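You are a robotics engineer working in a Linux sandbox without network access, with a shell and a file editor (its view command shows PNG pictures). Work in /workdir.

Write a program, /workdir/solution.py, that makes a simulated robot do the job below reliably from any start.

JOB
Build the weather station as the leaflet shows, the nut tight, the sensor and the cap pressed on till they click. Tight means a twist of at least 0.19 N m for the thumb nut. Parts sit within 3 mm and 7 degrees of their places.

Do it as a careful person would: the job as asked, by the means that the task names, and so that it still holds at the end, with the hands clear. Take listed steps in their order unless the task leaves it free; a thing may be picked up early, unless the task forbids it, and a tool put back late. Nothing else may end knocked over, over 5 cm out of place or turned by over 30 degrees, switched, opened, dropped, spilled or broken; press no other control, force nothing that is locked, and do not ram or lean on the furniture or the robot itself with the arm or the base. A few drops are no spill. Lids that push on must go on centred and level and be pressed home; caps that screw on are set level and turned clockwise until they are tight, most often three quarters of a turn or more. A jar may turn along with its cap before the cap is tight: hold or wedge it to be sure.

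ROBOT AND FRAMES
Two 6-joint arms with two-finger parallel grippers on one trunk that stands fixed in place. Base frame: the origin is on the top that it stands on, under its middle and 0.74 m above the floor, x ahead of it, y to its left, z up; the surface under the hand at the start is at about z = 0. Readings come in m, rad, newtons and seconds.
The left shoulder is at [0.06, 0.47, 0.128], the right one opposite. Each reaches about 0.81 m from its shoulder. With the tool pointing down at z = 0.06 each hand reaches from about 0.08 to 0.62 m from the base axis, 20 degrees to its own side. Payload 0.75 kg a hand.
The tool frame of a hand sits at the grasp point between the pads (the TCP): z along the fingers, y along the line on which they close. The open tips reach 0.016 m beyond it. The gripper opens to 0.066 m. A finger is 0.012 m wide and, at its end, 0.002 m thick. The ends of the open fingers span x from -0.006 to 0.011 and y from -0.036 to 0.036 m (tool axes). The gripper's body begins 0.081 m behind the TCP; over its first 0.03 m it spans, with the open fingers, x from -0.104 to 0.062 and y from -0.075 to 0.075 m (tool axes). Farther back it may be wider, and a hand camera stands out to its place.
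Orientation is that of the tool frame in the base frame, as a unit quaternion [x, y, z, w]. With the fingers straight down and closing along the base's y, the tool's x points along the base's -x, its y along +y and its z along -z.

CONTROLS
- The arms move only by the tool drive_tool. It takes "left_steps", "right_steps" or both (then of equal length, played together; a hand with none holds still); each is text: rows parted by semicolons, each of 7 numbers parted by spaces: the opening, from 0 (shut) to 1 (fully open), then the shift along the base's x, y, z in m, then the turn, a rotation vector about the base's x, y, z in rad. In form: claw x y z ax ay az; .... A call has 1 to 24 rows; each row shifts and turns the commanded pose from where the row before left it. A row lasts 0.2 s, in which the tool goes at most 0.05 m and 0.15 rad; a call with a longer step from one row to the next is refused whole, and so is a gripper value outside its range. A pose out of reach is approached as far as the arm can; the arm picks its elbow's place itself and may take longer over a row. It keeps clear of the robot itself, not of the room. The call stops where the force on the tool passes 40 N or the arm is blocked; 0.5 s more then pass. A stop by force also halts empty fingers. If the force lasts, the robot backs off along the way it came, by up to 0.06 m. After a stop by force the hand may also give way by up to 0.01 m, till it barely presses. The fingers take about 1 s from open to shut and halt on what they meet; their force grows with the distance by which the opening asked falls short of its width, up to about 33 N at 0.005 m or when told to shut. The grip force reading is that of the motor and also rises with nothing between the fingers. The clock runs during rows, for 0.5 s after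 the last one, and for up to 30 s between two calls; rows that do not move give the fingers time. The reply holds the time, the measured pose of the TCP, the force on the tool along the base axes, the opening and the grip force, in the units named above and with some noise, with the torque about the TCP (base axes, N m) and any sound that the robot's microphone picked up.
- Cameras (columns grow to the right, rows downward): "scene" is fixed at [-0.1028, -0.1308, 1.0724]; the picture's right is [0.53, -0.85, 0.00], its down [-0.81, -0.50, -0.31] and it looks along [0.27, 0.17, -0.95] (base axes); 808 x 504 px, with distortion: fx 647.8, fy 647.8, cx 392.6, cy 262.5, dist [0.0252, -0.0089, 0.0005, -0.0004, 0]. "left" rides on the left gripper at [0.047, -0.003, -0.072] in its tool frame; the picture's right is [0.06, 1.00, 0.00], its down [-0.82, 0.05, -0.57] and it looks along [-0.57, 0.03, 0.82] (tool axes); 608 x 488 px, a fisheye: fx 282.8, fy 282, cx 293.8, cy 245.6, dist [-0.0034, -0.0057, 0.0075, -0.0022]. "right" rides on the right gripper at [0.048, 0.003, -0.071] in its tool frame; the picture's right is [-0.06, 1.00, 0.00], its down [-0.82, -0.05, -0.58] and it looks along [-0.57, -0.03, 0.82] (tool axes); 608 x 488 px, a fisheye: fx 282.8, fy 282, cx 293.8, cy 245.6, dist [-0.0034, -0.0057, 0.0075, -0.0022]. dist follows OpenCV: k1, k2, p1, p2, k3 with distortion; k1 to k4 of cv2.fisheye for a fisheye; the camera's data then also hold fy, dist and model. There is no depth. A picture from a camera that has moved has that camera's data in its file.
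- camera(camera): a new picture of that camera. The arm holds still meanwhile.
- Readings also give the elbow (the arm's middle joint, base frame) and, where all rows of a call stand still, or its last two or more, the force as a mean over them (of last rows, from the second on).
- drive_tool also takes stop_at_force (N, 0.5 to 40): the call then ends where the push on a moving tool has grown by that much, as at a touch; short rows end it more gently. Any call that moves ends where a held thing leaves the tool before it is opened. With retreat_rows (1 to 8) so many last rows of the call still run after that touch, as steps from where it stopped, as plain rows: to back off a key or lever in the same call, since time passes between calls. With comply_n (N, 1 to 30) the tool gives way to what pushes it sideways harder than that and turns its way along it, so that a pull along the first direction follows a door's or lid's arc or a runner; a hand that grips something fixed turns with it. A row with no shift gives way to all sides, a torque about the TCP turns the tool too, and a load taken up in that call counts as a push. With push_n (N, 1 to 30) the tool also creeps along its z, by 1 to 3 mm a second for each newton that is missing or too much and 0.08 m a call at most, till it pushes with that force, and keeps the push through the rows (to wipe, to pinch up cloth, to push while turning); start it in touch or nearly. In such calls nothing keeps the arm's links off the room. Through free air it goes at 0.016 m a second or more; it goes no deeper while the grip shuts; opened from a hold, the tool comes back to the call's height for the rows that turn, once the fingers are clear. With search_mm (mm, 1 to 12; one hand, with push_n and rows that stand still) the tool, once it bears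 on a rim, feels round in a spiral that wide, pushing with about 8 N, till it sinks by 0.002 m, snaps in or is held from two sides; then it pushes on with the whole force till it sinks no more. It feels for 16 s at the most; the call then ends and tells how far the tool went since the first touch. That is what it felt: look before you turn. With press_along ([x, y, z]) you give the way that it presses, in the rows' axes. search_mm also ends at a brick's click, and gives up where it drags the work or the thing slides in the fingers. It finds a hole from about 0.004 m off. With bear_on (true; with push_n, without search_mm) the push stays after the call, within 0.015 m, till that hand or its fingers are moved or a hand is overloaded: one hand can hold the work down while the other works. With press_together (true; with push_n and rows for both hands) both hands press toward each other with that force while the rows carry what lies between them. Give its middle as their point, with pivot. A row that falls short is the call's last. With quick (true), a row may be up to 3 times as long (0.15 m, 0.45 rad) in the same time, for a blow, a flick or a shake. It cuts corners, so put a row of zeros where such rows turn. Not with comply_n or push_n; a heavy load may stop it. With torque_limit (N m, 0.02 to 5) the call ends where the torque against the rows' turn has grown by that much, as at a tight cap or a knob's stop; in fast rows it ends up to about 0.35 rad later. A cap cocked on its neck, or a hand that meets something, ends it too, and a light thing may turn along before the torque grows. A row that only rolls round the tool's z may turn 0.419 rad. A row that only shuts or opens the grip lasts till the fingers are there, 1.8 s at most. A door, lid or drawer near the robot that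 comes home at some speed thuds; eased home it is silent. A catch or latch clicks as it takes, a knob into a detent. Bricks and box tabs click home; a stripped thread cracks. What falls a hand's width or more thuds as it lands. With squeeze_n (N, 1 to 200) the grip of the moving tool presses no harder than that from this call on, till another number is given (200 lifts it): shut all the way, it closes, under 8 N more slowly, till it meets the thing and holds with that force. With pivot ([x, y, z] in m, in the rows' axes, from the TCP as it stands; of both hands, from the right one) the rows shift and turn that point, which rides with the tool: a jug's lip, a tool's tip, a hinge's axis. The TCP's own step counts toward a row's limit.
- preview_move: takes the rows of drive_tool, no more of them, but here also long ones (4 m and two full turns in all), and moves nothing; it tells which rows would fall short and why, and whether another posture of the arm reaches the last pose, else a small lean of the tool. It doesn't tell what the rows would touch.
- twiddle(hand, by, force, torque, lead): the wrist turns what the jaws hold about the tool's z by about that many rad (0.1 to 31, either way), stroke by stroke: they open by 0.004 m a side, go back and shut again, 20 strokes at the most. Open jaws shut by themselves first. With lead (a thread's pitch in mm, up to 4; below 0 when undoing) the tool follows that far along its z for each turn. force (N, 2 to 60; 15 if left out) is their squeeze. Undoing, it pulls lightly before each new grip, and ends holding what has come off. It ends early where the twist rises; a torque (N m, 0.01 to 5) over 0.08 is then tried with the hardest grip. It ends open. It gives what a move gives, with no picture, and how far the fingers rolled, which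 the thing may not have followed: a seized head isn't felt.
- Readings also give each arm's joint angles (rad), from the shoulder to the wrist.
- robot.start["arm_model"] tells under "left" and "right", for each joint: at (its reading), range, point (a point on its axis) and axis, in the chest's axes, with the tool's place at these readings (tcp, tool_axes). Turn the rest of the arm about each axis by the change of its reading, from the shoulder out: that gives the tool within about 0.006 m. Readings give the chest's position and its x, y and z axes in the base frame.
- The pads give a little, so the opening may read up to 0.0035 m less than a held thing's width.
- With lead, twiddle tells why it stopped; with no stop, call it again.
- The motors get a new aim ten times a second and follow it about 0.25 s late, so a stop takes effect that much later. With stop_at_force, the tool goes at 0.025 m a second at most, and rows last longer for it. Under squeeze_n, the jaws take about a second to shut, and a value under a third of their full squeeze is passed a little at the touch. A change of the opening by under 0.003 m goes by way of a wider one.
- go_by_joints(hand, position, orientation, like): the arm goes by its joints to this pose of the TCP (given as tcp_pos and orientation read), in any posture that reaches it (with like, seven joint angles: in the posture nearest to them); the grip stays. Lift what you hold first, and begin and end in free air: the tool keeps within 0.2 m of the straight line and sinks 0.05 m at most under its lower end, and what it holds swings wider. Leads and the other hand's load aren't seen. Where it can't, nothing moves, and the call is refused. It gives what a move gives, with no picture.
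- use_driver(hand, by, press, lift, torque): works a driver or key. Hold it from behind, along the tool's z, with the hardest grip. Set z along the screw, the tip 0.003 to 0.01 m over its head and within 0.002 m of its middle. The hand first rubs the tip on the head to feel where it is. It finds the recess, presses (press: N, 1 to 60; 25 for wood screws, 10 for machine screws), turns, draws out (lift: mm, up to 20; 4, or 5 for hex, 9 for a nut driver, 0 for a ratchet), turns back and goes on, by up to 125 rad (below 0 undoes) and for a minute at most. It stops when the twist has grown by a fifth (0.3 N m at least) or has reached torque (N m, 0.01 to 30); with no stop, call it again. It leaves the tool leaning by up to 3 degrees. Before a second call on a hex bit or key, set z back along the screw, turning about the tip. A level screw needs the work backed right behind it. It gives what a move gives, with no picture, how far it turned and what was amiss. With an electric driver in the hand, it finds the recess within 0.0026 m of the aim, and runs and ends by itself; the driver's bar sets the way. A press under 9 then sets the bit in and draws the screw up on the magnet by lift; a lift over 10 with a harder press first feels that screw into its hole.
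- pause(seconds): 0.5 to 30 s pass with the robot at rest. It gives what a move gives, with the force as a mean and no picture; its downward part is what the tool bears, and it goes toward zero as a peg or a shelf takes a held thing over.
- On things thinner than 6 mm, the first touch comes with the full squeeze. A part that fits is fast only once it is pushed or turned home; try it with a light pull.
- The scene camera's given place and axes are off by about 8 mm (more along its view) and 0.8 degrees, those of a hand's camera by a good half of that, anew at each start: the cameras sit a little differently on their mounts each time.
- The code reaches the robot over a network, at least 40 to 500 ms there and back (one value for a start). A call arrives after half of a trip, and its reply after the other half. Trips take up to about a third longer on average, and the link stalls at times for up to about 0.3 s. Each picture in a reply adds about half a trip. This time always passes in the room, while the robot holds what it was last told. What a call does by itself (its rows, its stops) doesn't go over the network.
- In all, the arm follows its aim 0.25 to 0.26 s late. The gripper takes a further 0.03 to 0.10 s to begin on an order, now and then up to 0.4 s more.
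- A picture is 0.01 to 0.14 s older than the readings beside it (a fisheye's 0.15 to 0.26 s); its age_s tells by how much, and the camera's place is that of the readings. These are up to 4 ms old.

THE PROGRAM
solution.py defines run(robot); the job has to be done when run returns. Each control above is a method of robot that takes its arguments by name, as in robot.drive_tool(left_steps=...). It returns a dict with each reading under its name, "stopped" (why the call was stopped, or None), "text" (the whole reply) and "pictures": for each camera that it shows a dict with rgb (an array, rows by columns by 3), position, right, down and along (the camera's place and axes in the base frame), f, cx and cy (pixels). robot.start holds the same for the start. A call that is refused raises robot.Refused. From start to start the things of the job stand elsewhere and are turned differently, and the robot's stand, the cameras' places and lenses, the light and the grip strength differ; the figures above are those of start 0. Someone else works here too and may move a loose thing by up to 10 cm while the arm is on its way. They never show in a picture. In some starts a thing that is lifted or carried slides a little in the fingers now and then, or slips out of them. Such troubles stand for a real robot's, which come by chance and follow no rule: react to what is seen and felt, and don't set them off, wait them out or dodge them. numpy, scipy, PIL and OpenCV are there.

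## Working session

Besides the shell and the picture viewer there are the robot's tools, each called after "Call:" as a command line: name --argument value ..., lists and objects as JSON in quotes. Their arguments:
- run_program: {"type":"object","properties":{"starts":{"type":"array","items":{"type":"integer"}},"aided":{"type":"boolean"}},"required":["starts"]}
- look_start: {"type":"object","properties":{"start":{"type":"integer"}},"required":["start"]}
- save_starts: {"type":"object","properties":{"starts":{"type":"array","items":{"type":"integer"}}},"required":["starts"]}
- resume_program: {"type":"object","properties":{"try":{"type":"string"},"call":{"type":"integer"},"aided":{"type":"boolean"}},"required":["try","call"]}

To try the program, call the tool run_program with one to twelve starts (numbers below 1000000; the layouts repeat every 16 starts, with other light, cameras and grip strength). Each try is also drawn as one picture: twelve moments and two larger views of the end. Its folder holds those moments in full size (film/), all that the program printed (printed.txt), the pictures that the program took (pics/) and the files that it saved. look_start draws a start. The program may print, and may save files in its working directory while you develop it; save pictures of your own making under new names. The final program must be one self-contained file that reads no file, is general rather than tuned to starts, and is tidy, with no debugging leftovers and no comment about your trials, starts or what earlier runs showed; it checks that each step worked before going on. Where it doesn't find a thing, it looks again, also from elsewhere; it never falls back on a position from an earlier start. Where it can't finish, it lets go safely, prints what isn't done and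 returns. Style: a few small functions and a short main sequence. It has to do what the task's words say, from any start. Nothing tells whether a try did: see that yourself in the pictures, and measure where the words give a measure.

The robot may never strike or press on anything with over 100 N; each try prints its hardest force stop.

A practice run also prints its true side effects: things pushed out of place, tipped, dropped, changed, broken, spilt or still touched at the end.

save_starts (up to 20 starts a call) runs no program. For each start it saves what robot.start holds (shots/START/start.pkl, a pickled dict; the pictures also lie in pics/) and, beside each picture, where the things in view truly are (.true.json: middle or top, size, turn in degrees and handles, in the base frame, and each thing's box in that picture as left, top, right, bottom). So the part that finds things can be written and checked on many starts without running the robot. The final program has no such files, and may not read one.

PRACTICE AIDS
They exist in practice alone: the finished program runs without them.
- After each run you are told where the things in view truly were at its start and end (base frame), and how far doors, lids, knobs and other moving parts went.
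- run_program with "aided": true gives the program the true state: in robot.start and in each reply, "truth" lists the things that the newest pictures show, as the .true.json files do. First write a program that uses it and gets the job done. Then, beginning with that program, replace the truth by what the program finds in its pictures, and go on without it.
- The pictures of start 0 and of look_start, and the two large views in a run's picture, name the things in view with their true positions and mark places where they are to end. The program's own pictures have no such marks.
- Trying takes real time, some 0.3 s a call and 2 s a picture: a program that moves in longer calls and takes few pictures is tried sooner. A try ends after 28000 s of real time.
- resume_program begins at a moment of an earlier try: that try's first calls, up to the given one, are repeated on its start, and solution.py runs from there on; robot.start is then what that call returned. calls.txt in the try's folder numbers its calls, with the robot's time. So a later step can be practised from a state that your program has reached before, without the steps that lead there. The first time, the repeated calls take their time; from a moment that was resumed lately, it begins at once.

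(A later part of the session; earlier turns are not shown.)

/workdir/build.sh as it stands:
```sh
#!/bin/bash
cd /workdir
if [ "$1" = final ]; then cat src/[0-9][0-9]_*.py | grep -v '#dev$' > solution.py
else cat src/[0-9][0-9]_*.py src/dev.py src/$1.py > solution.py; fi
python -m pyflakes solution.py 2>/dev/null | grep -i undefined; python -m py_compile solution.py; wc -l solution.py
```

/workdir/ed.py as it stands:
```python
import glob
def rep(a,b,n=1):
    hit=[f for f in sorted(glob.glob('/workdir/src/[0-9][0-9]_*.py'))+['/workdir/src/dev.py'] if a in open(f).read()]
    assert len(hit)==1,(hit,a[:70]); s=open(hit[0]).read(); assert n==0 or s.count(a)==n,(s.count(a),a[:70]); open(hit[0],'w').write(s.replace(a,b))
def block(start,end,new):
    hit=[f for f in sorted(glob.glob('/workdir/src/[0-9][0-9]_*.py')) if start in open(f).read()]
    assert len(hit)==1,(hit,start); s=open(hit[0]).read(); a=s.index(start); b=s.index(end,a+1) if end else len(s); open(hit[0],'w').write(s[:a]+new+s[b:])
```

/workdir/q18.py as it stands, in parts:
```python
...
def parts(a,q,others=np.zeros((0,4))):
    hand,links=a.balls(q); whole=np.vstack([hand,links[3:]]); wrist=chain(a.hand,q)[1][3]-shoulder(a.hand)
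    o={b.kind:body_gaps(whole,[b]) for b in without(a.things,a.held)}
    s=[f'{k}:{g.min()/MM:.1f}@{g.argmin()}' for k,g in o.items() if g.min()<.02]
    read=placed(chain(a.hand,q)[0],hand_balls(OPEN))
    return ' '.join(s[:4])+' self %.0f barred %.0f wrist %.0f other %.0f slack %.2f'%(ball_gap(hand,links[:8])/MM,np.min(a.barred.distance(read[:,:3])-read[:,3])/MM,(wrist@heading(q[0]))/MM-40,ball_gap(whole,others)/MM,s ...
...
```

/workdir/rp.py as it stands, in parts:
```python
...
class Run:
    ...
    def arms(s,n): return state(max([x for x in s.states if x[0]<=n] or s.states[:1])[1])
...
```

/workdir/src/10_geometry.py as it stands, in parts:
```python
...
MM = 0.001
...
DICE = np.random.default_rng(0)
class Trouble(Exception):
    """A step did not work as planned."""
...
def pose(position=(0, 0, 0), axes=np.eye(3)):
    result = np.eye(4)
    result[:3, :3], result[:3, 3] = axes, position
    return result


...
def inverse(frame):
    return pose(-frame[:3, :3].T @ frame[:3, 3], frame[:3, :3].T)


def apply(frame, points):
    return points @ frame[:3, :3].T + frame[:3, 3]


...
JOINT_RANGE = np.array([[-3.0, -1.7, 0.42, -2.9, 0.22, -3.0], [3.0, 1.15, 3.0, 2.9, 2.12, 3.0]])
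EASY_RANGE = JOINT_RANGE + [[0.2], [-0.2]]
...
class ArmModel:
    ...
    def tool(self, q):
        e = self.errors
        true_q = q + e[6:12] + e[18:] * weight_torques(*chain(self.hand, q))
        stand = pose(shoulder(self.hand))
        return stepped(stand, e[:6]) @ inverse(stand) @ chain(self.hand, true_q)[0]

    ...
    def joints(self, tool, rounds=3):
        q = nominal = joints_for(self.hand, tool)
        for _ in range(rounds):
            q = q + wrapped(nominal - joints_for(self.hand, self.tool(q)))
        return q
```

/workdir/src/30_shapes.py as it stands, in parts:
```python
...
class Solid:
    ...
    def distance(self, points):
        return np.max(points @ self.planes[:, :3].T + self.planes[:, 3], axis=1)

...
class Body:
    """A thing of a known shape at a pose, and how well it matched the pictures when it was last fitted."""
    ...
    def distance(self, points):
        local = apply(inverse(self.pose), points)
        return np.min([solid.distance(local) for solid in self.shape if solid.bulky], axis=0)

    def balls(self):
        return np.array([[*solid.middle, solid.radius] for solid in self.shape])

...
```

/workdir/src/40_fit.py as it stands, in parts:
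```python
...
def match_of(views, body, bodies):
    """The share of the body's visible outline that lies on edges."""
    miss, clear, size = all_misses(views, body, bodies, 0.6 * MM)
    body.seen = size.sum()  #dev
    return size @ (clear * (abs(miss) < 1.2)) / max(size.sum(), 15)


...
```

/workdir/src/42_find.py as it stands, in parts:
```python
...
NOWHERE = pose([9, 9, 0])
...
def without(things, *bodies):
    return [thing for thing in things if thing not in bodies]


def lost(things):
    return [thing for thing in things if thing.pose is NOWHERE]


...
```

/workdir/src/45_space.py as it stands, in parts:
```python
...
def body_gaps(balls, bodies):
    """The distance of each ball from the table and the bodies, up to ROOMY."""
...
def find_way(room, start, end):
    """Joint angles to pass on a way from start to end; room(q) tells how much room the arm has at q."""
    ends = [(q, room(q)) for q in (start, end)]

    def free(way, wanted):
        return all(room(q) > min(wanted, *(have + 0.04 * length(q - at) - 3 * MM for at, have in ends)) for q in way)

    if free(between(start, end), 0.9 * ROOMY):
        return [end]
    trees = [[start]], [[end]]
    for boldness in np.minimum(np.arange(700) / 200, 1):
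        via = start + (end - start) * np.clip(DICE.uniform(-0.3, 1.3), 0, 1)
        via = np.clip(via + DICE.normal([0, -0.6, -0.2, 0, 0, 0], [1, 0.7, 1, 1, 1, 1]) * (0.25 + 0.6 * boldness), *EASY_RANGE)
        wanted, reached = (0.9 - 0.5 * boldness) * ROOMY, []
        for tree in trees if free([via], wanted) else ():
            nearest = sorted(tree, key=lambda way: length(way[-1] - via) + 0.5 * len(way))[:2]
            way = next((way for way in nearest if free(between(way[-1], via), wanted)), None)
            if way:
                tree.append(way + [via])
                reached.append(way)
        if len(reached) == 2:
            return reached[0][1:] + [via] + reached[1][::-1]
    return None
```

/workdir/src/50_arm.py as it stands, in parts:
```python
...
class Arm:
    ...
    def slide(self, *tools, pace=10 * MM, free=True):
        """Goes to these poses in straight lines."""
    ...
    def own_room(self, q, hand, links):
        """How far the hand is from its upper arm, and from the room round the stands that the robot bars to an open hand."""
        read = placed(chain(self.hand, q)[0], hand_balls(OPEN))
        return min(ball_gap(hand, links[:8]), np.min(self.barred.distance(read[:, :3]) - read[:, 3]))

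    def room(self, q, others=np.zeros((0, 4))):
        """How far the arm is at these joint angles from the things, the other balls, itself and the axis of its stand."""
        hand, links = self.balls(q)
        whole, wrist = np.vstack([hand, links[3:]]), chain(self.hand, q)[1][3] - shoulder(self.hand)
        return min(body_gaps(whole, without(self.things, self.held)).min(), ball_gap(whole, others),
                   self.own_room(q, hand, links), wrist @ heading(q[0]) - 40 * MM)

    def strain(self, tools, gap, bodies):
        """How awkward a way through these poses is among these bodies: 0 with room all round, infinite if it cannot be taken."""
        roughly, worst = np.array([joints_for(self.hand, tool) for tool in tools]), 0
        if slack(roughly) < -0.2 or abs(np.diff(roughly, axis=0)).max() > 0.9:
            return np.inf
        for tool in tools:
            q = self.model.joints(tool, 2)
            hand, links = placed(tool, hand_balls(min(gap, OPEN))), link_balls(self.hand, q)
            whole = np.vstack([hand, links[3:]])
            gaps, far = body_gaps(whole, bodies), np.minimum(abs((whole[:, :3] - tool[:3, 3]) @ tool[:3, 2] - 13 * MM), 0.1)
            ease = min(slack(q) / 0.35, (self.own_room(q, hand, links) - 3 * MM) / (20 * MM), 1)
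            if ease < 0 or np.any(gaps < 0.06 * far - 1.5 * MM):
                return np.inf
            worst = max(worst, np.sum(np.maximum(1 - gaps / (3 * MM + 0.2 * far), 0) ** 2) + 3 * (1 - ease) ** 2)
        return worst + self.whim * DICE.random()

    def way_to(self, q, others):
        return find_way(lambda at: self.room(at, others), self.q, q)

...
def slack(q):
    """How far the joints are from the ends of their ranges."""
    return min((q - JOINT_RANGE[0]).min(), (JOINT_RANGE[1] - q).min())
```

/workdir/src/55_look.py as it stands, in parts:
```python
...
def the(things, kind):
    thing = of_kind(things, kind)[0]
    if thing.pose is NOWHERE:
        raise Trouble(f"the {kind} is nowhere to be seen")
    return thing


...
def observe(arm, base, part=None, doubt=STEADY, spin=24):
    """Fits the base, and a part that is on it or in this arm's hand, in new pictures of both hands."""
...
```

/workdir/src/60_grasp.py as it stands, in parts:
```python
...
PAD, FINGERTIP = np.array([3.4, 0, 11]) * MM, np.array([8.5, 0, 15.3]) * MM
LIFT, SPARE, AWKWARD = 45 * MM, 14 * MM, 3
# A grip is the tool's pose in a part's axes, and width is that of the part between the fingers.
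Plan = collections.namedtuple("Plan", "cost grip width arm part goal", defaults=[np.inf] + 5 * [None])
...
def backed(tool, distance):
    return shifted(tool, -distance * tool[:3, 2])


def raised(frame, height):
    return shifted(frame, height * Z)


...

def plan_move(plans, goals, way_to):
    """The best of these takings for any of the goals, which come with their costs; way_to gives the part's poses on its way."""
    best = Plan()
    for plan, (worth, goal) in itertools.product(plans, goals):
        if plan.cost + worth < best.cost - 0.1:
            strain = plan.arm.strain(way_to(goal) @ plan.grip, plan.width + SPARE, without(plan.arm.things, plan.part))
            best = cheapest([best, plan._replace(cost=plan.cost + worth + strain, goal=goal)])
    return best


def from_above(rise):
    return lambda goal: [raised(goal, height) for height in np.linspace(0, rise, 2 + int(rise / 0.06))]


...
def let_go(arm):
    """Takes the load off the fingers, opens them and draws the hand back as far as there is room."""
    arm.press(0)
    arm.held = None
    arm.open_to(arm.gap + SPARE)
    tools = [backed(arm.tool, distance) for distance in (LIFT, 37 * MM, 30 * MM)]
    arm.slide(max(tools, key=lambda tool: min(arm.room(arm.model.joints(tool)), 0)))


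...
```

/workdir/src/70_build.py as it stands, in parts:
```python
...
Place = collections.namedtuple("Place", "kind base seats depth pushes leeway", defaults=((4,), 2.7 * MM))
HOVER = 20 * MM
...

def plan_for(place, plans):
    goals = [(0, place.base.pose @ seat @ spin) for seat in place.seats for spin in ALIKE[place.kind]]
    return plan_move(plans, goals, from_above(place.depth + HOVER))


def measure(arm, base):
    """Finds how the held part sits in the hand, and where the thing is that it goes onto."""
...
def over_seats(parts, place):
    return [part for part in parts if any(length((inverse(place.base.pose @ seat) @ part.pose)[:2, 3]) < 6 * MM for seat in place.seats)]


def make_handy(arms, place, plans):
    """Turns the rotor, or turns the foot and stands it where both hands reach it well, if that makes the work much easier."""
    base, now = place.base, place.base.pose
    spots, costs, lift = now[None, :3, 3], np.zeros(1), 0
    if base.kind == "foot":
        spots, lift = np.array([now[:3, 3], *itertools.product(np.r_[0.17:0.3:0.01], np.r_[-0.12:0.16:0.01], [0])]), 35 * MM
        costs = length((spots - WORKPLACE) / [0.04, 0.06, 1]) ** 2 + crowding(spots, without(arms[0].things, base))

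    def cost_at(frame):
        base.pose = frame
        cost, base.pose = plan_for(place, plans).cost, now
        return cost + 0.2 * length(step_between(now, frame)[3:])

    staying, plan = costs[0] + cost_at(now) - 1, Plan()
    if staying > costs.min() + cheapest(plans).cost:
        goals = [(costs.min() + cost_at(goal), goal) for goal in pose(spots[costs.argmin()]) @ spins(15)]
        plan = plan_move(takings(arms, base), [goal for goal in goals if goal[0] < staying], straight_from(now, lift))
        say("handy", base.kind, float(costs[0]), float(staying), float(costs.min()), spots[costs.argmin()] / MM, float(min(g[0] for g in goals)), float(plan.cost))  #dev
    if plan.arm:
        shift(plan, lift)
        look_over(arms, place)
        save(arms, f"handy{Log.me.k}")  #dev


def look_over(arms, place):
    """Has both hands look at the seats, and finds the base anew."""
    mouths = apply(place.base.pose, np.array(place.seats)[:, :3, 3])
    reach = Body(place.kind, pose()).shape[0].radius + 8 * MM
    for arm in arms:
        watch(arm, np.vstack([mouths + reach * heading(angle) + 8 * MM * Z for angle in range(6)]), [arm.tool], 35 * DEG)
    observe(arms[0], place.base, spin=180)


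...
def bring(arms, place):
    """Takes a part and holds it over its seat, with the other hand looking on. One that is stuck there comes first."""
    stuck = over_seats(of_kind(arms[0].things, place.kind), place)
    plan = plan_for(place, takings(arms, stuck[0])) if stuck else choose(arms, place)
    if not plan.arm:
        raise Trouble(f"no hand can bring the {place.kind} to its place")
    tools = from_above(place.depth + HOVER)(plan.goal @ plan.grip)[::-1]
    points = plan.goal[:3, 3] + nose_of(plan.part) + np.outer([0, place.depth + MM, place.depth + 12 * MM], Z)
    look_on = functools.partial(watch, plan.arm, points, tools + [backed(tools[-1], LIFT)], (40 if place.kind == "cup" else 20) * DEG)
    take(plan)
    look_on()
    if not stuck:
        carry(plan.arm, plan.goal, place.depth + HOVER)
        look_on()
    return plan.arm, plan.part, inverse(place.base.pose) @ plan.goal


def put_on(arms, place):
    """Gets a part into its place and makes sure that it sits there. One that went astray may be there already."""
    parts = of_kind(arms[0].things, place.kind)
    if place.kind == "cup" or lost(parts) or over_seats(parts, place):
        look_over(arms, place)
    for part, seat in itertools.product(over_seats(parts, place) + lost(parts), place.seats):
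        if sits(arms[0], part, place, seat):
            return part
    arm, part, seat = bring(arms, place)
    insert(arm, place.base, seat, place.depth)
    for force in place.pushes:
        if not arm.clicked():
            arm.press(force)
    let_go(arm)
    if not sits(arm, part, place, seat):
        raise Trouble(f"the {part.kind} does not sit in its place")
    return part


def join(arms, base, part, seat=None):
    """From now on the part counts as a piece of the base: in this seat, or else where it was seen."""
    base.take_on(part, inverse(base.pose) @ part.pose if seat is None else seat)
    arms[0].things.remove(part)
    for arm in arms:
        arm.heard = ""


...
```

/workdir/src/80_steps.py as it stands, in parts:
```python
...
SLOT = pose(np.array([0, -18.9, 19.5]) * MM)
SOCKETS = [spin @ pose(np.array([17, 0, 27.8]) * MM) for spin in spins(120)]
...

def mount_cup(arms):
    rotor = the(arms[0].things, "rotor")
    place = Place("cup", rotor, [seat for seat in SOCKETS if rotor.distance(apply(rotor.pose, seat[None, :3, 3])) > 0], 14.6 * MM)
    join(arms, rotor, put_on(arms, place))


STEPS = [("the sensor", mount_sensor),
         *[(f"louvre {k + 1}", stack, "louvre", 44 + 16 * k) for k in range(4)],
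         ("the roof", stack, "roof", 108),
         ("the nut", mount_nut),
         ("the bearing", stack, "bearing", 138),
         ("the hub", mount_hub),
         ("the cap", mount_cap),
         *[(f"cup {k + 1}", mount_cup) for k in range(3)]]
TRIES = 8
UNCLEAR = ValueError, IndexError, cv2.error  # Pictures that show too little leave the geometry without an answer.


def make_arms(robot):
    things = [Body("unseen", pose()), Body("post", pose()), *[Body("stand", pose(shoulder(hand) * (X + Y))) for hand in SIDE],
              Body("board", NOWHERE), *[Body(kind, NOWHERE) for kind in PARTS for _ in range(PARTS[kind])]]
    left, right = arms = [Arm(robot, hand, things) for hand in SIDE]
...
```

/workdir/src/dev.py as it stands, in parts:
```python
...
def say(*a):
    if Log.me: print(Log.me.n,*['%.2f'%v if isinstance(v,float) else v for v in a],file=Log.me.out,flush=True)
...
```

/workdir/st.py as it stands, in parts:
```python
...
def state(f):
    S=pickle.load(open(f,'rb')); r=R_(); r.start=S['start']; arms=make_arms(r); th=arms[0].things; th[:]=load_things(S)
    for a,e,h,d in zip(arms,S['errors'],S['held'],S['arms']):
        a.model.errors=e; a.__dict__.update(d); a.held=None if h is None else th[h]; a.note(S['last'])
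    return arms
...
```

View /workdir/v/a.png

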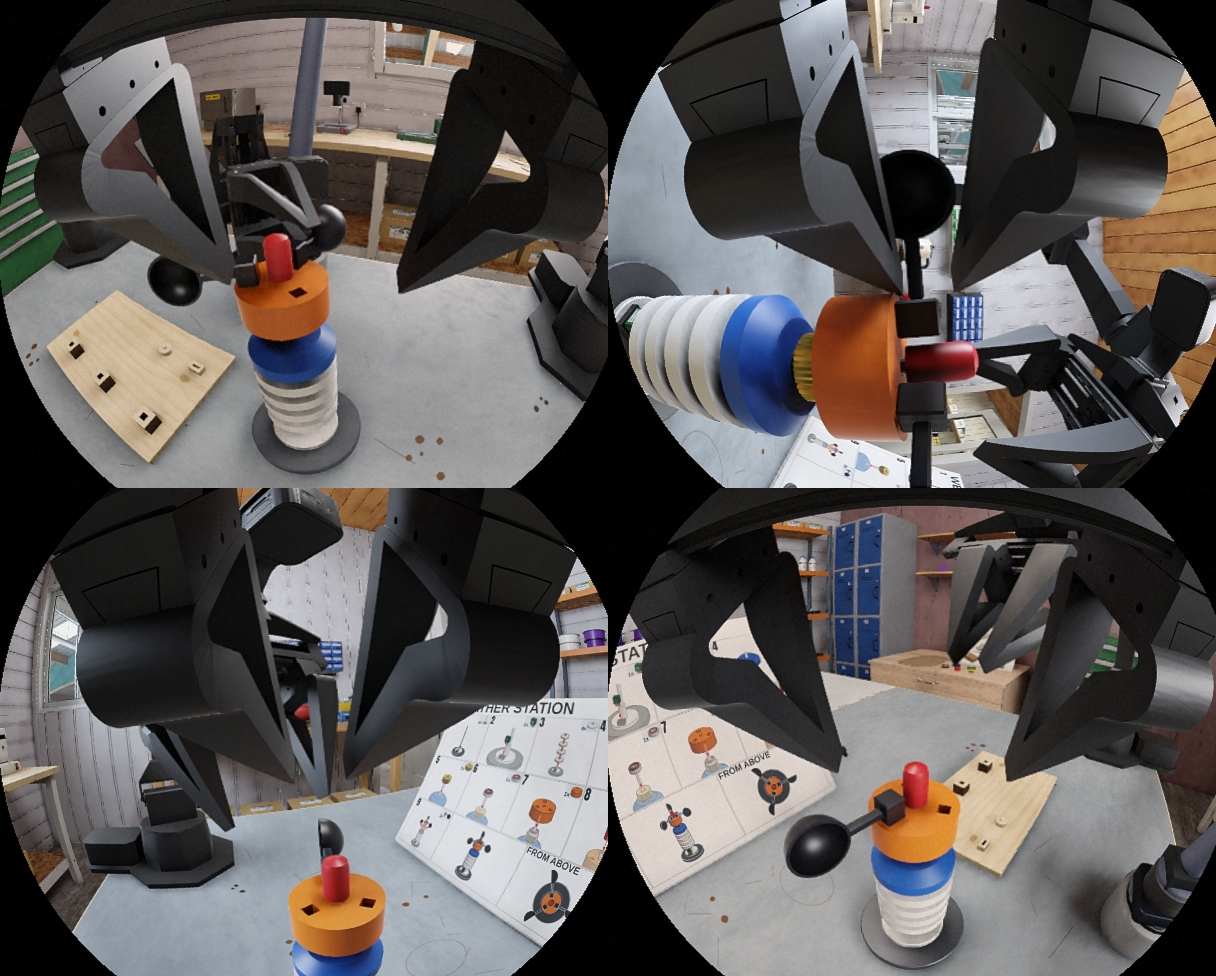

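```bash
cd /workdir && export OMP_NUM_THREADS=1; cat mall.sh; cat mock.py | head -70; python - <<'E'
from ed import *
rep('''            strain = plan.arm.strain(way_to(goal) @ plan.grip, plan.width + SPARE, without(plan.arm.things, plan.part))
''','''            tools = [*way_to(goal) @ plan.grip, backed(goal @ plan.grip, RETREAT)]
            strain = plan.arm.strain(tools, plan.width + SPARE, without(plan.arm.things, plan.part))
''')
rep('LIFT, SPARE, AWKWARD = 45 * MM, 14 * MM, 3','LIFT, RETREAT, SPARE, AWKWARD = 45 * MM, 58 * MM, 14 * MM, 3')
rep('np.linspace(0, rise, 2 + int(rise / 0.06))]','np.linspace(rise, 0, 2 + int(rise / 0.06))]')
rep('(plan.goal @ plan.grip)[::-1]','(plan.goal @ plan.grip)')
rep('tools + [backed(tools[-1], LIFT)]','tools + [backed(tools[-1], RETREAT)]')
rep('''    """Takes the load off the fingers, opens them and draws the hand back as far as there is room."""''','''    """Takes the load off the fingers, opens them and draws the hand back to where it has room."""''')
rep('''    tools = [backed(arm.tool, distance) for distance in (LIFT, 37 * MM, 30 * MM)]
    arm.slide(max(tools, key=lambda tool: min(arm.room(arm.model.joints(tool)), 0)))''','''    tools = [backed(arm.tool, distance) for distance in (LIFT, RETREAT, 37 * MM)]
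    arm.slide(max(tools, key=lambda tool: min(arm.room(arm.model.joints(tool), np.vstack(arm.other.balls())), 10 * MM)))''')
rep('''            ease = min(slack(q) / 0.35, (self.own_room(q, hand, links) - 3 * MM) / (20 * MM), 1)''','''            room = min(self.own_room(q, hand, links) - 3 * MM, gaps[len(hand):].min() - 5 * MM)
            ease = min(slack(q) / 0.35, room / (20 * MM), 1)''')
rep('''        via = start + (end - start) * np.clip(DICE.uniform(-0.3, 1.3), 0, 1)
        via = np.clip(via + DICE.normal([0, -0.6, -0.2, 0, 0, 0], [1, 0.7, 1, 1, 1, 1]) * (0.25 + 0.6 * boldness), *EASY_RANGE)
''','''        via, scatter = start + (end - start) * np.clip(DICE.uniform(-0.3, 1.3), 0, 1), 0.25 + 0.6 * boldness
        if DICE.random() < boldness / 2:  # Short steps lead out of a narrow place.
            via, scatter = min(trees, key=len)[-1][-1], 0.2
        via = np.clip(via + DICE.normal([0, -0.6, -0.2, 0, 0, 0], [1, 0.7, 1, 1, 1, 1]) * scatter, *EASY_RANGE)
''')
rep('staying, plan = costs[0] + cost_at(now) - 1, Plan()','staying, plan = costs[0] + cost_at(now) - 1 + 2 * arms[0].whim, Plan()')
rep('''    observe(arms[0], place.base, spin=180)''','''    return observe(arms[0], place.base, spin=180)''')
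rep('''    if place.kind == "cup" or lost(parts) or over_seats(parts, place):''','''    if lost(parts) or over_seats(parts, place):''')
rep('''def mount_cup(arms):
    rotor = the(arms[0].things, "rotor")
    place = Place("cup", rotor, [seat for seat in SOCKETS if rotor.distance(apply(rotor.pose, seat[None, :3, 3])) > 0], 14.6 * MM)
    join(arms, rotor, put_on(arms, place))
''','''def mount_cup(arms):
    """Puts on a cup if a look shows an empty socket, and tells whether it did. A cup that has come off counts as lost."""
    things, rotor = arms[0].things, the(arms[0].things, "rotor")
    cups = [[solid for solid in rotor.shape if solid.colour == "black" and solid.middle @ seat[:3, 0] > 0] for seat in SOCKETS]
    place = Place("cup", rotor, [seat for seat, cup in zip(SOCKETS, cups) if all(cups) or not cup], 14.6 * MM)
    views = look_over(arms, place)
    for cup in filter(None, cups):
        say("cupmatch", float(match_of(views, Body("cup", rotor.pose, cup), things)))  #dev
        if match_of(views, Body("cup", rotor.pose, cup), things) < 0.33:
            rotor.shape = without(rotor.shape, *cup)
            things.append(Body("cup", NOWHERE))
            raise Trouble("a cup has come off")
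    if not all(cups):
        join(arms, rotor, put_on(arms, place))
    return not all(cups)


def fill_rotor(arms):
    while mount_cup(arms):
        pass
''')
rep('''         *[(f"cup {k + 1}", mount_cup) for k in range(3)]]''','''         ("cup 1", mount_cup),
         ("cup 2", mount_cup),
         ("cup 3", fill_rotor)]''')
E
./build.sh f; python q18.py | tail -7
```

```text
#!/bin/bash
export OMP_NUM_THREADS=1; cd /workdir; (python mock.py 16 17 18 19 20 21 22 23 > /tmp/m1.txt 2>&1 & python mock.py 24 25 26 27 28 29 30 31 > /tmp/m2.txt 2>&1; wait); cat /tmp/m1.txt /tmp/m2.txt | grep -v ^calls | uniq | sed 's/ t=0//' | cut -c1-300
"""kinematic mock: perfect vision; runs the planner logic on the surveyed layouts"""
import sys,os,pickle,time,numpy as np,traceback
from scipy.spatial.transform import Rotation as Rot
G={}; exec(compile(open('/workdir/solution.py').read(),'solution.py','exec'),G)
class Fake:
    class Refused(Exception): pass
    def __init__(s):
        s.start=pickle.load(open('/workdir/shots/0/start.pkl','rb')); s.rows=0; s.cmd={}; s.mount={}; s.T={}
        for h in ('left','right'): s.start[h+'_wrist_force']=s.start[h+'_ft_torque']=np.zeros(3)
        s.r=dict(s.start,stopped=None,text='')
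        for h in ('left','right'):
            s.T[h]=T=G['pose'](s.r[h+'_tcp_pos'],Rot.from_quat(s.r[h+'_orientation']).as_matrix()); q=G['joints_for'](h,T)
            s.cmd[h]=G['chain'](h,q-s.sag(h,q))[0]; s.mount[h]=G['inverse'](T)@G['stated_camera'](s.start['pictures'][h])
    def sag(s,h,q): return G['Arm'].SAG*G['weight_torques'](*G['chain'](h,q))
    def drive_tool(s,**kw):
        for h in ('left','right'):
            rows=kw[h+'_steps'].split(';') if h+'_steps' in kw else []; assert len(rows)<=24; s.rows+=len(rows)
            for row in rows:
                v=np.array(row.split(),float); assert 0<=v[0]<=1 and np.linalg.norm(v[1:4])<=.05 and np.linalg.norm(v[4:])<=(.15 if v[1:4].any() else .419),row
                qa=G['joints_for'](h,s.cmd[h]); s.cmd[h]=G['stepped'](s.cmd[h],v[1:]); qb=G['joints_for'](h,s.cmd[h])
                if abs(qa-qb).max()>.7 or G['slack'](qb)<-.1: print('!!',h,qa.round(2),qb.round(2),end=' ')
                s.r[h+'_finger_gap']=max(v[0]*.066,s.width)
            q0=q=G['joints_for'](h,s.cmd[h])
            for _ in range(3): q=q0+s.sag(h,q)
            s.T[h]=T=G['chain'](h,q)[0]; s.r[h+'_tcp_pos']=T[:3,3]; s.r[h+'_orientation']=Rot.from_matrix(T[:3,:3]).as_quat()
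        F=[f.name for f in traceback.extract_stack()]; return dict(s.r,**({h+'_ft_torque':[0,0,.45] for h in ('left','right') if h+'_steps' in kw} if 'turn_nut' in F and 'roll_to' in F else {}),heard='snap' if 'press' in F and ('press_till_click' in F or 'mount_cap' in F) else None,stopped='torque grew' if kw.get('torque_limit',0)>.25 else None)
    def camera(s,camera):
        C=s.T[camera]@s.mount[camera]; return {'pictures':{camera:dict(s.start['pictures'][camera],position=C[:3,3],right=C[:3,0],down=C[:3,1],along=C[:3,2])}}
    def __getattr__(s,n): return lambda **kw: dict(s.r)
def fit(views,spreads,*a,**k):
    for b in spreads: b.match=1; b.seen=300
take=G['take']
def take2(plan): R.width=plan.width-.001; print(plan.part.kind[:3],plan.arm.hand[0],'%.1f'%plan.cost,end=', '); return take(plan)
gn=G['grip_nut']
def grip_nut(arm,nut,foot): gn(arm,nut,foot); nut.pose=foot.pose@G['pose']([0,0,.124]); return 0
def survey(arms):
    if not G['of_kind'](arms[0].things,'unseen'): return G['look_all_round'](arms,.025)
    run=f'/workdir/runs/00{7 if S<24 else 8}_start{S}/'; E=pickle.load(open(run+'lev.pkl','rb'))
    for a in arms: a.model.errors=E[a.hand]; a.note(R.r)
    arms[0].things[:]=arms[0].things[1:4]+[G['Body'](k,p) for k,p in pickle.load(open(run+'things.pkl','rb'))]
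    for a in arms[::-1]: a.withdraw()
G.update(match_of=lambda *a:1,grip_nut=grip_nut,best_spin=lambda v,b,*a:b.pose,fit=fit,survey=survey,take=take2)
for S in map(int,sys.argv[1:]):
    os.makedirs(f'/tmp/sm/{S}',exist_ok=True); os.chdir(f'/tmp/sm/{S}'); R=Fake(); R.width=0; t=time.time(); print('--',S,end=' ')
    G['run'](R); print('calls',G['Log'].me.n,'rows',R.rows,'cpu %.0f'%(time.time()-t))
1956 solution.py
90 post:-32.5@41 self 25 barred 58 wrist 293 other 25 slack 0.58
start [-0.77  0.29  1.88 -0.72  0.65 -1.86]  self 25 barred 225 wrist 351 other 25 slack 0.43 [ 0.4  -0.44  1.97 -0.    1.64  0.22]
[-1.52  0.28  2.17  1.78  0.65 -2.31] foot:2.2@42 self 25 barred 54 wrist 292 other 25 slack 0.43
None 3.9152939319610596
4 1.3566453456878662
None 4.198187351226807
[-1.13  1.31  0.2  -0.65  2.57  2.51] foot:-12.5@6 self 25 barred 100 wrist 565 other 25 slack -0.45
```

```bash
cd /workdir && export OMP_NUM_THREADS=1; cat > q21.py <<'E'
from q18 import *
arms=state('runs/039_start105/state_t118.pkl'); a=arms[0]; oth=np.vstack(a.other.balls()); foot=the(a.things,'foot')
t=raised(foot.pose@SLOT@inverse(a.grip),25.5*MM); q=a.model.joints(t); print(t[:3,3]/MM,t[:3,2],foot.pose[:3,3]/MM)
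hand,links=a.balls(q); g=body_gaps(np.vstack([hand,links[3:]]),[foot]); print(len(hand),[(i,round(x/MM)) for i,x in enumerate(g) if x<.02])
for h in (20,40,60,90,120,150): print('up',h,parts(a,a.model.joints(raised(t,h*MM))))
for h in (20,40,60,90): print('back',h,parts(a,a.model.joints(backed(t,h*MM))))
print(EASY_RANGE, JOINT_RANGE)
E
python q21.py
```

```text
[193.32  14.98  68.51] [ 0.6  -0.62 -0.5 ] [188.16  20.07  -0.22]
46 [(0, 12), (1, 8), (2, 8), (3, 5), (4, 4), (5, 3), (6, 6), (7, 10), (8, 14), (11, 12), (12, 8), (13, 8), (14, 5), (15, 4), (16, 3), (17, 6), (18, 10), (19, 15), (42, 2), (43, 7), (44, 11), (45, 5)]
up 20 foot:3.4@5 self 25 barred 66 wrist 292 other 25 slack 0.41
up 40 foot:3.4@5 self 25 barred 75 wrist 292 other 25 slack 0.40
up 60 foot:3.4@5 self 25 barred 85 wrist 292 other 25 slack 0.40
up 90 foot:4.3@5 self 25 barred 108 wrist 292 other 25 slack 0.40
up 120 foot:7.8@42 self 25 barred 137 wrist 292 other 25 slack 0.42
up 150  self 25 barred 167 wrist 292 other 25 slack 0.45
back 20 foot:-12.3@42 self 25 barred 56 wrist 279 other 25 slack 0.45
back 40 foot:1.6@42 self 25 barred 55 wrist 267 other 25 slack 0.47
back 60 foot:18.6@42 self 25 barred 60 wrist 256 other 25 slack 0.49
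back 90  self 25 barred 69 wrist 239 other 25 slack 0.54
[[-2.8  -1.5   0.62 -2.7   0.42 -2.8 ]
 [ 2.8   0.95  2.8   2.7   1.92  2.8 ]] [[-3.   -1.7   0.42 -2.9   0.22 -3.  ]
 [ 3.    1.15  3.    2.9   2.12  3.  ]]
```

```bash
cd /workdir && export OMP_NUM_THREADS=1; python - <<'E'
from ed import *
rep('''            room = min(self.own_room(q, hand, links) - 3 * MM, gaps[len(hand):].min() - 5 * MM)
            ease = min(slack(q) / 0.35, room / (20 * MM), 1)''','''            ease = min(slack(q) / 0.35, (self.own_room(q, hand, links) - 3 * MM) / (20 * MM), 1)''')
rep('def plan_move(plans, goals, way_to):','def plan_move(plans, goals, way_to, allowed=lambda tool: True):')
rep('if plan.cost + worth < best.cost - 0.1:','if plan.cost + worth < best.cost - 0.1 and allowed(goal @ plan.grip):')
rep('''def plan_for(place, plans):
''','''def plan_for(place, plans):
    """The best of these takings for any seat, with a hand that does not reach past the mast."""
    def on_near_side(tool):
        return (apply(tool, PAD) - place.base.pose[:3, 3])[:2] @ tool[:2, 2] < 8 * MM

''')
rep('return plan_move(plans, goals, from_above(place.depth + HOVER))','return plan_move(plans, goals, from_above(place.depth + HOVER), on_near_side)')
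E
./build.sh f; cat /tmp/m1.txt /tmp/m2.txt | grep -v ^calls | uniq | sed 's/ t=0//' | cut -c1-300 > /tmp/old.txt; ./mall.sh > /tmp/new.txt; for f in old new; do sed 's/lou . 0\.[0-9], //g; s/\(roo\|nut\|bea\|hub\|cap\) . 0\.[0-9], //g' /tmp/$f.txt; echo; done
```

```text
1959 solution.py
solution.py:1384: RuntimeWarning: invalid value encountered in arccos
  say("plan", part.kind, arm.hand, float(plan.cost), float(np.arccos(-grip[2, 2]) / DEG), arm.model.joints(part.pose @ grip), arm.model.joints(plan.goal @ grip))  #dev
-- 16 foo r 2.9, sen r 0.6, lou l 1.3, cup r 2.8, cup r 3.7, rot r 3.9, cup r 3.3, left 0 cpu=47
-- 17 foo l 6.5, sen r 0.6, cup r 1.2, rot l 4.8, cup r 4.6, cup l 2.8, cup l 1.2, left 0 cpu=99
-- 18 foo l 2.2, sen r 1.0, cup r 2.2, rot l 2.1, cup r 1.9, cup r 2.5, rot l 1.6, cup r 1.2, left 0 cpu=151
-- 19 foo r 4.7, sen l 0.2, cup r 1.3, rot r 1.8, cup r 1.5, rot r 3.5, cup r 3.0, left 0 cpu=196
-- 20 sen r 3.8, foo l 0.7, sen r 0.3, cup l 1.2, rot l 1.9, cup r 1.8, Trouble: no hand can get at the cup
Trouble: no hand can get at the cup
left 1 cpu=260
-- 21 foo l 2.1, sen l 3.8, sen l 0.1, lou r 1.0, roo l 1.0, cup r 1.4, cup l 2.5, rot l 2.7, cup r 2.4, left 0 cpu=304
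-- 22 foo l 2.2, sen r 0.5, cup r 1.3, rot l 1.4, cup r 1.2, rot l 1.6, cup r 1.2, left 0 cpu=346
-- 23 foo r 2.9, sen r 1.0, cup r 1.8, cup l 2.4, rot l 3.0, cup r 2.7, left 0 cpu=386
solution.py:1384: RuntimeWarning: invalid value encountered in arccos
  say("plan", part.kind, arm.hand, float(plan.cost), float(np.arccos(-grip[2, 2]) / DEG), arm.model.joints(part.pose @ grip), arm.model.joints(plan.goal @ grip))  #dev
-- 24 foo r 3.5, sen r 2.6, cap r 6.8, cup r 1.2, cup l 1.3, cup r 2.6, rot r 1.6, cup r 1.2, left 0 cpu=54
-- 25 sen r 6.4, foo r 3.8, sen r 1.7, lou l 3.7, cup r 2.0, cup l 2.5, cup r 4.7, left 0 cpu=109
-- 26 sen r 0.6, rot l 3.7, cup r 3.6, rot l 3.9, cup r 3.8, cup r 2.5, rot l 1.7, cup r 1.2, left 0 cpu=159
-- 27 foo l 3.9, sen l 0.5, lou l 1.1, roo l 1.2, cup r 1.2, cup l 1.2, rot l 1.6, cup r 1.2, left 0 cpu=203
-- 28 foo l 3.2, sen r 0.9, cup r 1.6, cup r 2.6, rot l 1.4, cup r 1.3, cup r 2.7, rot l 1.7, cup r 1.3, left 0 cpu=264
-- 29 sen l 0.6, cup r 1.4, rot l 2.2, cup l 2.1, rot l 3.1, cup r 2.9, left 0 cpu=304
-- 30 foo l 4.6, sen r 0.1, rot l 1.5, cup r 1.5, cup l 4.6, rot l 3.4, cup r 3.3, left 0 cpu=345
-- 31 sen r 3.9, sen r 0.1, roo l 1.9, hub r 2.3, cup r 1.9, rot l 1.8, cup r 1.6, rot l 4.4, cup r 4.2, left 0 cpu=388

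-- 16 foo r 2.9, sen r 0.6, lou l 1.3, cup r 2.8, rot r 3.4, cup r 3.1, rot r 3.8, cup r 3.3, left 0 cpu=44
-- 17 foo l 6.5, sen r 0.6, cup r 1.2, rot l 4.8, cup r 4.6, cup l 2.8, cup l 1.2, left 0 cpu=94
-- 18 foo l 2.2, sen r 1.0, rot l 2.1, cup r 1.9, cup l 2.3, cup r 2.5, rot l 1.4, cup r 1.2, left 0 cpu=146
-- 19 foo r 4.6, sen l 0.1, cup r 1.3, rot r 1.7, cup r 1.5, rot r 3.5, cup r 3.0, left 0 cpu=191
-- 20 sen r 3.8, foo l 0.7, sen r 0.2, cup l 1.2, cup r 1.8, cup r 2.8, rot l 1.6, cup r 1.2, left 0 cpu=244
-- 21 foo l 2.1, sen l 3.8, sen l 0.1, lou r 1.0, roo l 1.0, cup r 1.4, cup l 2.5, rot l 2.7, cup r 2.4, left 0 cpu=296
-- 22 foo l 2.2, sen r 0.5, cup r 1.3, rot l 1.4, cup r 1.2, rot l 1.6, cup r 1.2, left 0 cpu=344
-- 23 foo r 2.9, sen r 1.0, cup r 1.8, rot l 2.9, cup r 2.7, cup l 2.1, left 0 cpu=395
-- 24 foo r 3.6, sen r 2.6, cap r 6.8, cup r 1.7, cup l 1.4, cup r 2.6, rot r 1.5, cup r 1.2, left 0 cpu=51
-- 25 sen r 6.4, foo r 3.8, sen r 1.7, lou l 3.7, cup r 2.0, cup l 2.5, rot l 4.2, cup r 4.2, left 0 cpu=105
-- 26 sen r 0.6, rot l 3.7, cup r 3.6, rot l 3.9, cup r 3.8, cup r 2.7, rot l 1.7, cup r 1.2, left 0 cpu=153
-- 27 foo l 3.9, sen l 0.5, lou l 1.1, roo l 1.2, cup r 1.2, cup l 1.2, rot l 1.6, cup r 1.2, left 0 cpu=197
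-- 28 foo l 3.1, sen r 0.7, cup r 1.2, cup r 2.6, rot l 1.5, cup r 1.2, cup r 2.7, rot l 1.5, cup r 1.2, left 0 cpu=251
-- 29 sen l 0.6, rot l 1.3, cup r 1.2, cup l 2.0, rot l 3.2, cup r 2.9, left 0 cpu=297
-- 30 foo l 4.6, sen r 0.1, rot l 1.6, cup r 1.5, rot l 3.5, cup r 3.3, cup l 2.9, cup l 1.2, left 0 cpu=350
-- 31 sen r 3.9, sen r 0.1, roo l 1.9, hub r 2.3, cup r 2.0, rot l 1.8, cup r 1.6, rot l 4.4, cup r 4.2, left 0 cpu=399
```

```bash
cd /workdir && export OMP_NUM_THREADS=1; grep -B16 -A2 "TROUBLE" runs/039_start100/dev.txt | cut -c1-170; grep -h "plan cup\| gap " runs/039_start100/dev.txt | tail -8 | cut -c1-150; grep -B4 "TROUBLE" runs/039_start104/dev.txt | cut -c1-200; grep -c "thud" runs/039_*/dev.txt | tr '\n' ' ' | sed 's/runs.039_start//g; s/.dev.txt//g'; echo 039_start92:t693 > load.txt
```

```text
687 watch 0.49 False
690 seek observe rotor 0.94/1844 d[ 0.2  0.1  0.1 -0.3  0.1  0.3]
690 fit observe rotor 0.93/1847 d[-0.1  0.1  0.1 -0.1  0.1  0. ]
690 plan cup left 4.52 95.08 32.20 [-1.43  0.83  1.   -0.37  1.54 -0.61] [-1.1  -0.03  2.36 -0.27  0.81 -1.23]
694 seek take cup 0.82/131 d[ 0.3 -0.9 -0.3  0.7  0.6 -0.7]
694 newest 0.82
696 seek take cup 0.68/305 d[-0.1  0.2 -0.1  0.2  0.4  0.9]
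696 newest 0.59
698 settle [-3.81  3.37 -8.09] [ 0.55  0.05 -0.61]
699 settle [-3.23  2.73 -8.55] [ 1.1   0.07 -0.48]
700 settle [-3.02  2.44 -8.35] [ 1.2   0.03 -0.5 ]
701 settle [-2.84  2.57 -8.09] [ 0.62  0.15 -0.49]
702 settle [-2.78  2.74 -8.37] [ 1.12 -0.57 -0.87]
703 settle [-2.36  2.89 -8.46] [ 0.92  0.16 -0.33]
704 settle [-2.13  2.74 -8.5 ] [ 0.88 -0.6  -0.2 ]
705 settle [-1.85  2.89 -8.36] [ 1.04  0.09 -0.21]
707 TROUBLE the fingers cannot get at the cup ['succeeds', 'mount_cup', 'put_on', 'bring', 'choose', 'lay_out', 'take']
707 SAVE t707 t=1522 cpu=411
770 stock board 0.89 [ 244. -194.   -1.] foot 0.81 [214.  53.  -1.] cup 0.79 [32.  1. 14.]
654 plan cup right 1.31 90.00 4.20 [0.83 0.53 1.51 0.02 1.1  2.58] [1.15 0.29 2.16 2.53 0.97 1.91]
662 gap 3.90 4.20
690 plan cup left 4.52 95.08 32.20 [-1.43  0.83  1.   -0.37  1.54 -0.61] [-1.1  -0.03  2.36 -0.27  0.81 -1.23]
779 plan cup right 3.80 120.00 6.60 [1.25 0.39 1.89 0.75 0.81 1.69] [0.34 0.65 1.41 0.18 1.58 0.62]
788 gap 5.90 6.60
803 gap 50.70 52.00
813 plan cup right 1.38 90.00 4.20 [ 0.43  0.24  2.   -0.01  0.89  2.28] [1.14 0.29 2.16 2.5  0.96 1.93]
822 gap 3.90 4.20
300 settle [-0.68 -0.35 -0.81] [ 0.12  0.12 -0.02]
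301 gap 54.60 56.00
301 watch 0.50 True
303 TEXT drive_tool {} stopped in row 6 (left hand): the held thing left the tool; the commanded pose is now the measured one
303 TROUBLE stopped in row 6 (left hand): the held thing left the tool; the commanded pose is now the measured one ['succeeds', 'stack', 'put_on', 'bring', 'carry', 'travel', 'follow']
--
893 settle [ 0.82 -0.48 -1.12] [ 0.01  0.01 -0.12]
894 gap 3.70 4.20
894 watch 1.77 False
897 TEXT drive_tool {} stopped in row 5 (right hand): the held thing left the tool; the commanded pose is now the measured one
897 TROUBLE stopped in row 5 (right hand): the held thing left the tool; the commanded pose is now the measured one ['succeeds', 'mount_cup', 'put_on', 'bring', 'carry', 'travel', 'follow']
100:0 104:0 105:0 106:0 86:0 91:0 92:1 94:0 95:0 96:0 98:0 99:0 
```

Call:
resume_program --try "039_start92" --call 691

```text
start 92: the program ran to its end; ended at 2486 s after 399 calls; force stops 0; side effects: none; picture: runs/040_start92/film.png
truly, at the start (base frame, m): mast foot middle [0.273, 0.107, 0.086], turned -84.0 degrees; louvre dish middle [0.391, 0.063, 0.008], turned 27.0 degrees; louvre dish middle [0.315, 0.277, 0.008], turned 19.0 degrees; louvre dish middle [0.132, 0.157, 0.008], turned 71.0 degrees; louvre dish middle [0.272, 0.415, 0.008], turned -162.0 degrees; roof dish middle [0.367, 0.393, 0.008], turned -116.0 degrees; ball bearing middle [0.208, -0.079, 0.021], turned -95.0 degrees; rotor hub middle [0.152, -0.23, 0.019], turned -146.0 degrees; wind cup middle [0.468, -0.18, 0.008], turned -46.0 degrees; wind cup middle [0.169, -0.354, 0.008], turned -97.0 degrees; wind cup middle [0.533, -0.076, 0.008], turned 66.0 degrees; humidity sensor middle [0.311, -0.156,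 0.021], turned 111.0 degrees; thumb nut middle [0.429, -0.078, 0.007], turned 2.0 degrees; mast cap middle [0.393, -0.019, 0.012], turned -141.0 degrees; parts board middle [0.241, -0.127, 0.014], turned -95.0 degrees; leaflet middle [0.55, 0.19, 0.133], turned -92.0 degrees
truly, at the end (base frame, m): mast foot middle [0.227, 0.099, 0.086], turned -55.0 degrees; louvre dish middle [0.227, 0.099, 0.1], turned -149.0 degrees; louvre dish middle [0.227, 0.099, 0.052], turned -58.0 degrees; louvre dish middle [0.227, 0.099, 0.084], turned -59.0 degrees; louvre dish middle [0.227, 0.099, 0.068], turned -103.0 degrees; roof dish middle [0.227, 0.099, 0.116], turned 144.0 degrees; rotor hub middle [0.227, 0.099, 0.151], turned 1.0 degrees; wind cup middle [0.208, 0.139, 0.166], turned 121.0 degrees; wind cup middle [0.272, 0.096, 0.166], turned 1.0 degrees; wind cup middle [0.202, 0.063, 0.166], turned -119.0 degrees; humidity sensor middle [0.212, 0.088, 0.029], turned 126.0 degrees; mast cap middle [0.227, 0.099, 0.176], turned -168.0 degrees; parts board middle [0.241, -0.127, 0.014], turned -95.0 degrees; leaflet middle [0.55, 0.19, 0.133], turned -92.0 degrees
Trouble: a cup has come off
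Trouble: the cup is not where it should be
left 0 t=2486 cpu=228
```

```bash
cd /workdir; : > load.txt; grep "plan\|TROUBLE\|cupmatch\|seated\|stock\|rest\|TEXT" runs/040_start92/dev.txt | cut -c1-170; grep -B9 "TROUBLE the cup is not" runs/040_start92/dev.txt | cut -c1-200; uptime; ps aux --sort=-%cpu | head -3 | cut -c1-150
```

```text
755 stock board 0.00 [ 238. -127.   -1.] foot 0.70 [224.  97.   0.] cup 0.95 [ 520. -103.    7.]
759 cupmatch 0.18
759 TROUBLE a cup has come off ['succeeds', 'fill_rotor', 'mount_cup']
821 stock board 0.00 [ 238. -127.   -1.] foot 0.86 [224.  98.   0.] cup 0.84 [ 520. -102.    7.] cup 0.79 [324.  22.   8.]
825 cupmatch 0.75
825 plan rotor left 2.23 0.00 52.00 [-1.16  0.16  1.58 -0.    1.36 -2.58] [-1.15  0.17  1.57 -0.01  1.37 -2.52]
844 plan cup right 2.15 90.00 4.20 [0.96 0.79 1.05 0.25 1.31 2.35] [1.11 0.4  1.94 2.39 0.96 2.12]
857 TROUBLE the cup is not where it should be ['succeeds', 'fill_rotor', 'mount_cup', 'put_on', 'insert', 'measure', 'observe']
929 stock board 0.00 [ 238. -127.   -1.] foot 0.84 [224.  98.   1.] cup 0.95 [ 520. -102.    7.] cup 0.58 [326.  22.   9.]
938 rest cup [932, 935, 938] 0.73 [ 0.  -0.9 -0.3] 0.50 [0. 0. 1.] 0.48 [0.  1.  0.3] 0.47 [ 0.1 -1.  -0.3]
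943 cupmatch 0.71
943 plan rotor left 3.83 0.00 52.00 [-1.16  0.17  1.57 -0.01  1.37 -2.62] [-1.16  0.17  1.57 -0.01  1.37 -2.52]
961 plan cup right 4.65 90.00 4.20 [0.89 0.91 0.85 0.41 1.52 2.38] [ 1.37  0.37  1.99 -2.52  0.87 -1.95]
997 seated cup [ 0.6  -0.25  0.25] 2.07
1002 cupmatch 0.81
1002 cupmatch 0.65
1002 plan cup right 3.07 90.00 32.20 [0.57 0.72 1.34 0.71 0.57 2.11] [ 0.63  0.5   1.74 -0.65  1.25 -0.88]
1020 plan rotor left 2.84 0.00 52.00 [-1.15  0.17  1.57 -0.02  1.38  0.09] [-1.16  0.17  1.57 -0.01  1.37 -0.69]
1037 plan cup right 2.27 90.00 4.20 [0.37 0.36 1.81 0.04 0.97 1.65] [0.9  0.71 1.36 1.64 1.53 2.65]
1085 seated cup [ 0.54 -0.13  0.71] 2.87
1090 cupmatch 0.74
1090 cupmatch 0.69
1090 cupmatch 0.82
849 newest 0.54
851 settle [-0.65 -0.51 -1.14] [ 0.01 -0.12  0.23]
852 gap 3.90 4.20
852 watch 1.43 True
855 watch 1.43 True
857 seek observe rotor 0.88/1724 d[-0.1 -0.6 -0.5 -0.4  0.1  0.4]
857 fit observe rotor 0.89/1725 d[-0.  -0.  -0.1 -0.2 -0.   0.1]
857 seek observe cup 0.47/566 d[-2.2 -2.1 -0.4 -3.1  0.7 -0.5]
857 fit observe cup 0.44/545 d[-0.3  0.7 -0.1 -1.4 -0.4  0.3] rotor 0.90/1725 d[ 0.  -0.1  0.  -0.1 -0.   0. ] rel [18.2 -1.1 63.4] [-1.2 -2.4] 0
857 TROUBLE the cup is not where it should be ['succeeds', 'fill_rotor', 'mount_cup', 'put_on', 'insert', 'measure', 'observe']
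 16:35:36 up 18:29,  0 users,  load average: 0.24, 0.24, 0.18
USER       PID %CPU %MEM    VSZ   RSS TTY      STAT START   TIME COMMAND
root         1  0.4  0.3  68456 15428 ?        S<Ll Dec22   5:04 /process_api --firecracker-init --addr 0.0.0.0:2024 --max-ws-buffer-size 32768 --bloc
```

```bash
cd /workdir && export OMP_NUM_THREADS=1; python - <<'E'
from ed import *
rep('''            things.append(Body("cup", NOWHERE))
''','''            things.append(Body("cup", NOWHERE))
            things[-1].handled = True
''')
E
./build.sh final; grep -n "say(\|save(\|show(\|Log\.\|#dev\|open(\|pickle\|\.seen\|view\.n\b" solution.py; head -32 solution.py; python -m pyflakes solution.py 2>&1 | head -5; sed "s/print('calls',G\['Log'\].me.n,/print(/" mock.py > mockf.py; (python mockf.py 25 > m1.txt 2>&1 &); python mockf.py 28 2>&1 | cut -c1-400; sleep 5; cut -c1-400 m1.txt; cp solution.py final_v1.py; cp -r src src_bak7
```

```text
1862 solution.py
"""Builds the weather station of the leaflet with two soft arms and their hand cameras.

The arms first calibrate themselves from their own pictures. Every part is then found by fitting
its outline to pictures, and is picked, measured in the hand, steered to its place and checked.
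Poses are 4 x 4 matrices in the base frame. Lengths are in m, those of the shapes in mm.
"""
import collections
import functools
import itertools

import cv2
import numpy as np
from scipy.spatial import ConvexHull
from scipy.spatial.distance import cdist
from scipy.spatial.transform import Rotation

MM = 0.001
DEG = np.pi / 180
X, Y, Z = np.eye(3)
DICE = np.random.default_rng(0)


class Trouble(Exception):
    """A step did not work as planned."""


# ---------------------------------------------------------------- poses

def pose(position=(0, 0, 0), axes=np.eye(3)):
    result = np.eye(4)
    result[:3, :3], result[:3, 3] = axes, position
    return result
python3.13: No module named pyflakes
-- 28 foo l 3.1, sen r 0.7, lou l 0.3, lou l 0.0, lou r 0.0, lou l 0.1, roo l 0.0, nut r 0.1, bea l 0.0, hub r 0.3, cap l 0.0, cup r 1.6, cup r 2.6, rot l 1.4, cup r 1.2, cup r 2.7, rot l 1.6, cup r 1.2, The weather station is built.
rows 3442 cpu 38
-- 25 sen r 6.4, foo r 3.8, sen r 1.7, lou r 0.3, lou l 0.0, lou l 0.2, lou l 3.7, lou l 0.0, roo l 0.2, nut r 0.0, bea r 0.0, hub r 0.0, cap r 0.0, cup r 2.0, cup l 2.5, rot l 4.2, cup r 4.2, The weather station is built.
rows 3169 cpu 32
```

```bash
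cd /workdir && cat > lint.py <<'E'
import dis,builtins,types,re
src=open('solution.py').read(); code=compile(src,'s','exec'); G={}; exec(code,G); used=set()
def walk(c):
    for i in dis.get_instructions(c):
        if i.opname in('LOAD_GLOBAL','LOAD_NAME'):
            used.add(i.argval)
            if i.opname=='LOAD_GLOBAL' and i.argval not in G and not hasattr(builtins,i.argval): print('undefined',i.argval,c.co_name)
    for k in c.co_consts:
        if isinstance(k,types.CodeType): walk(k)
walk(code); print('unused',[n for n in G if n not in used and not n.startswith('_')])
print('unused methods',[m for m in re.findall(r'    def (\w+)',src) if len(re.findall(r'\b'+m+r'\b',src))<2])
E
python lint.py
```

```text
unused ['run']
unused methods []
```

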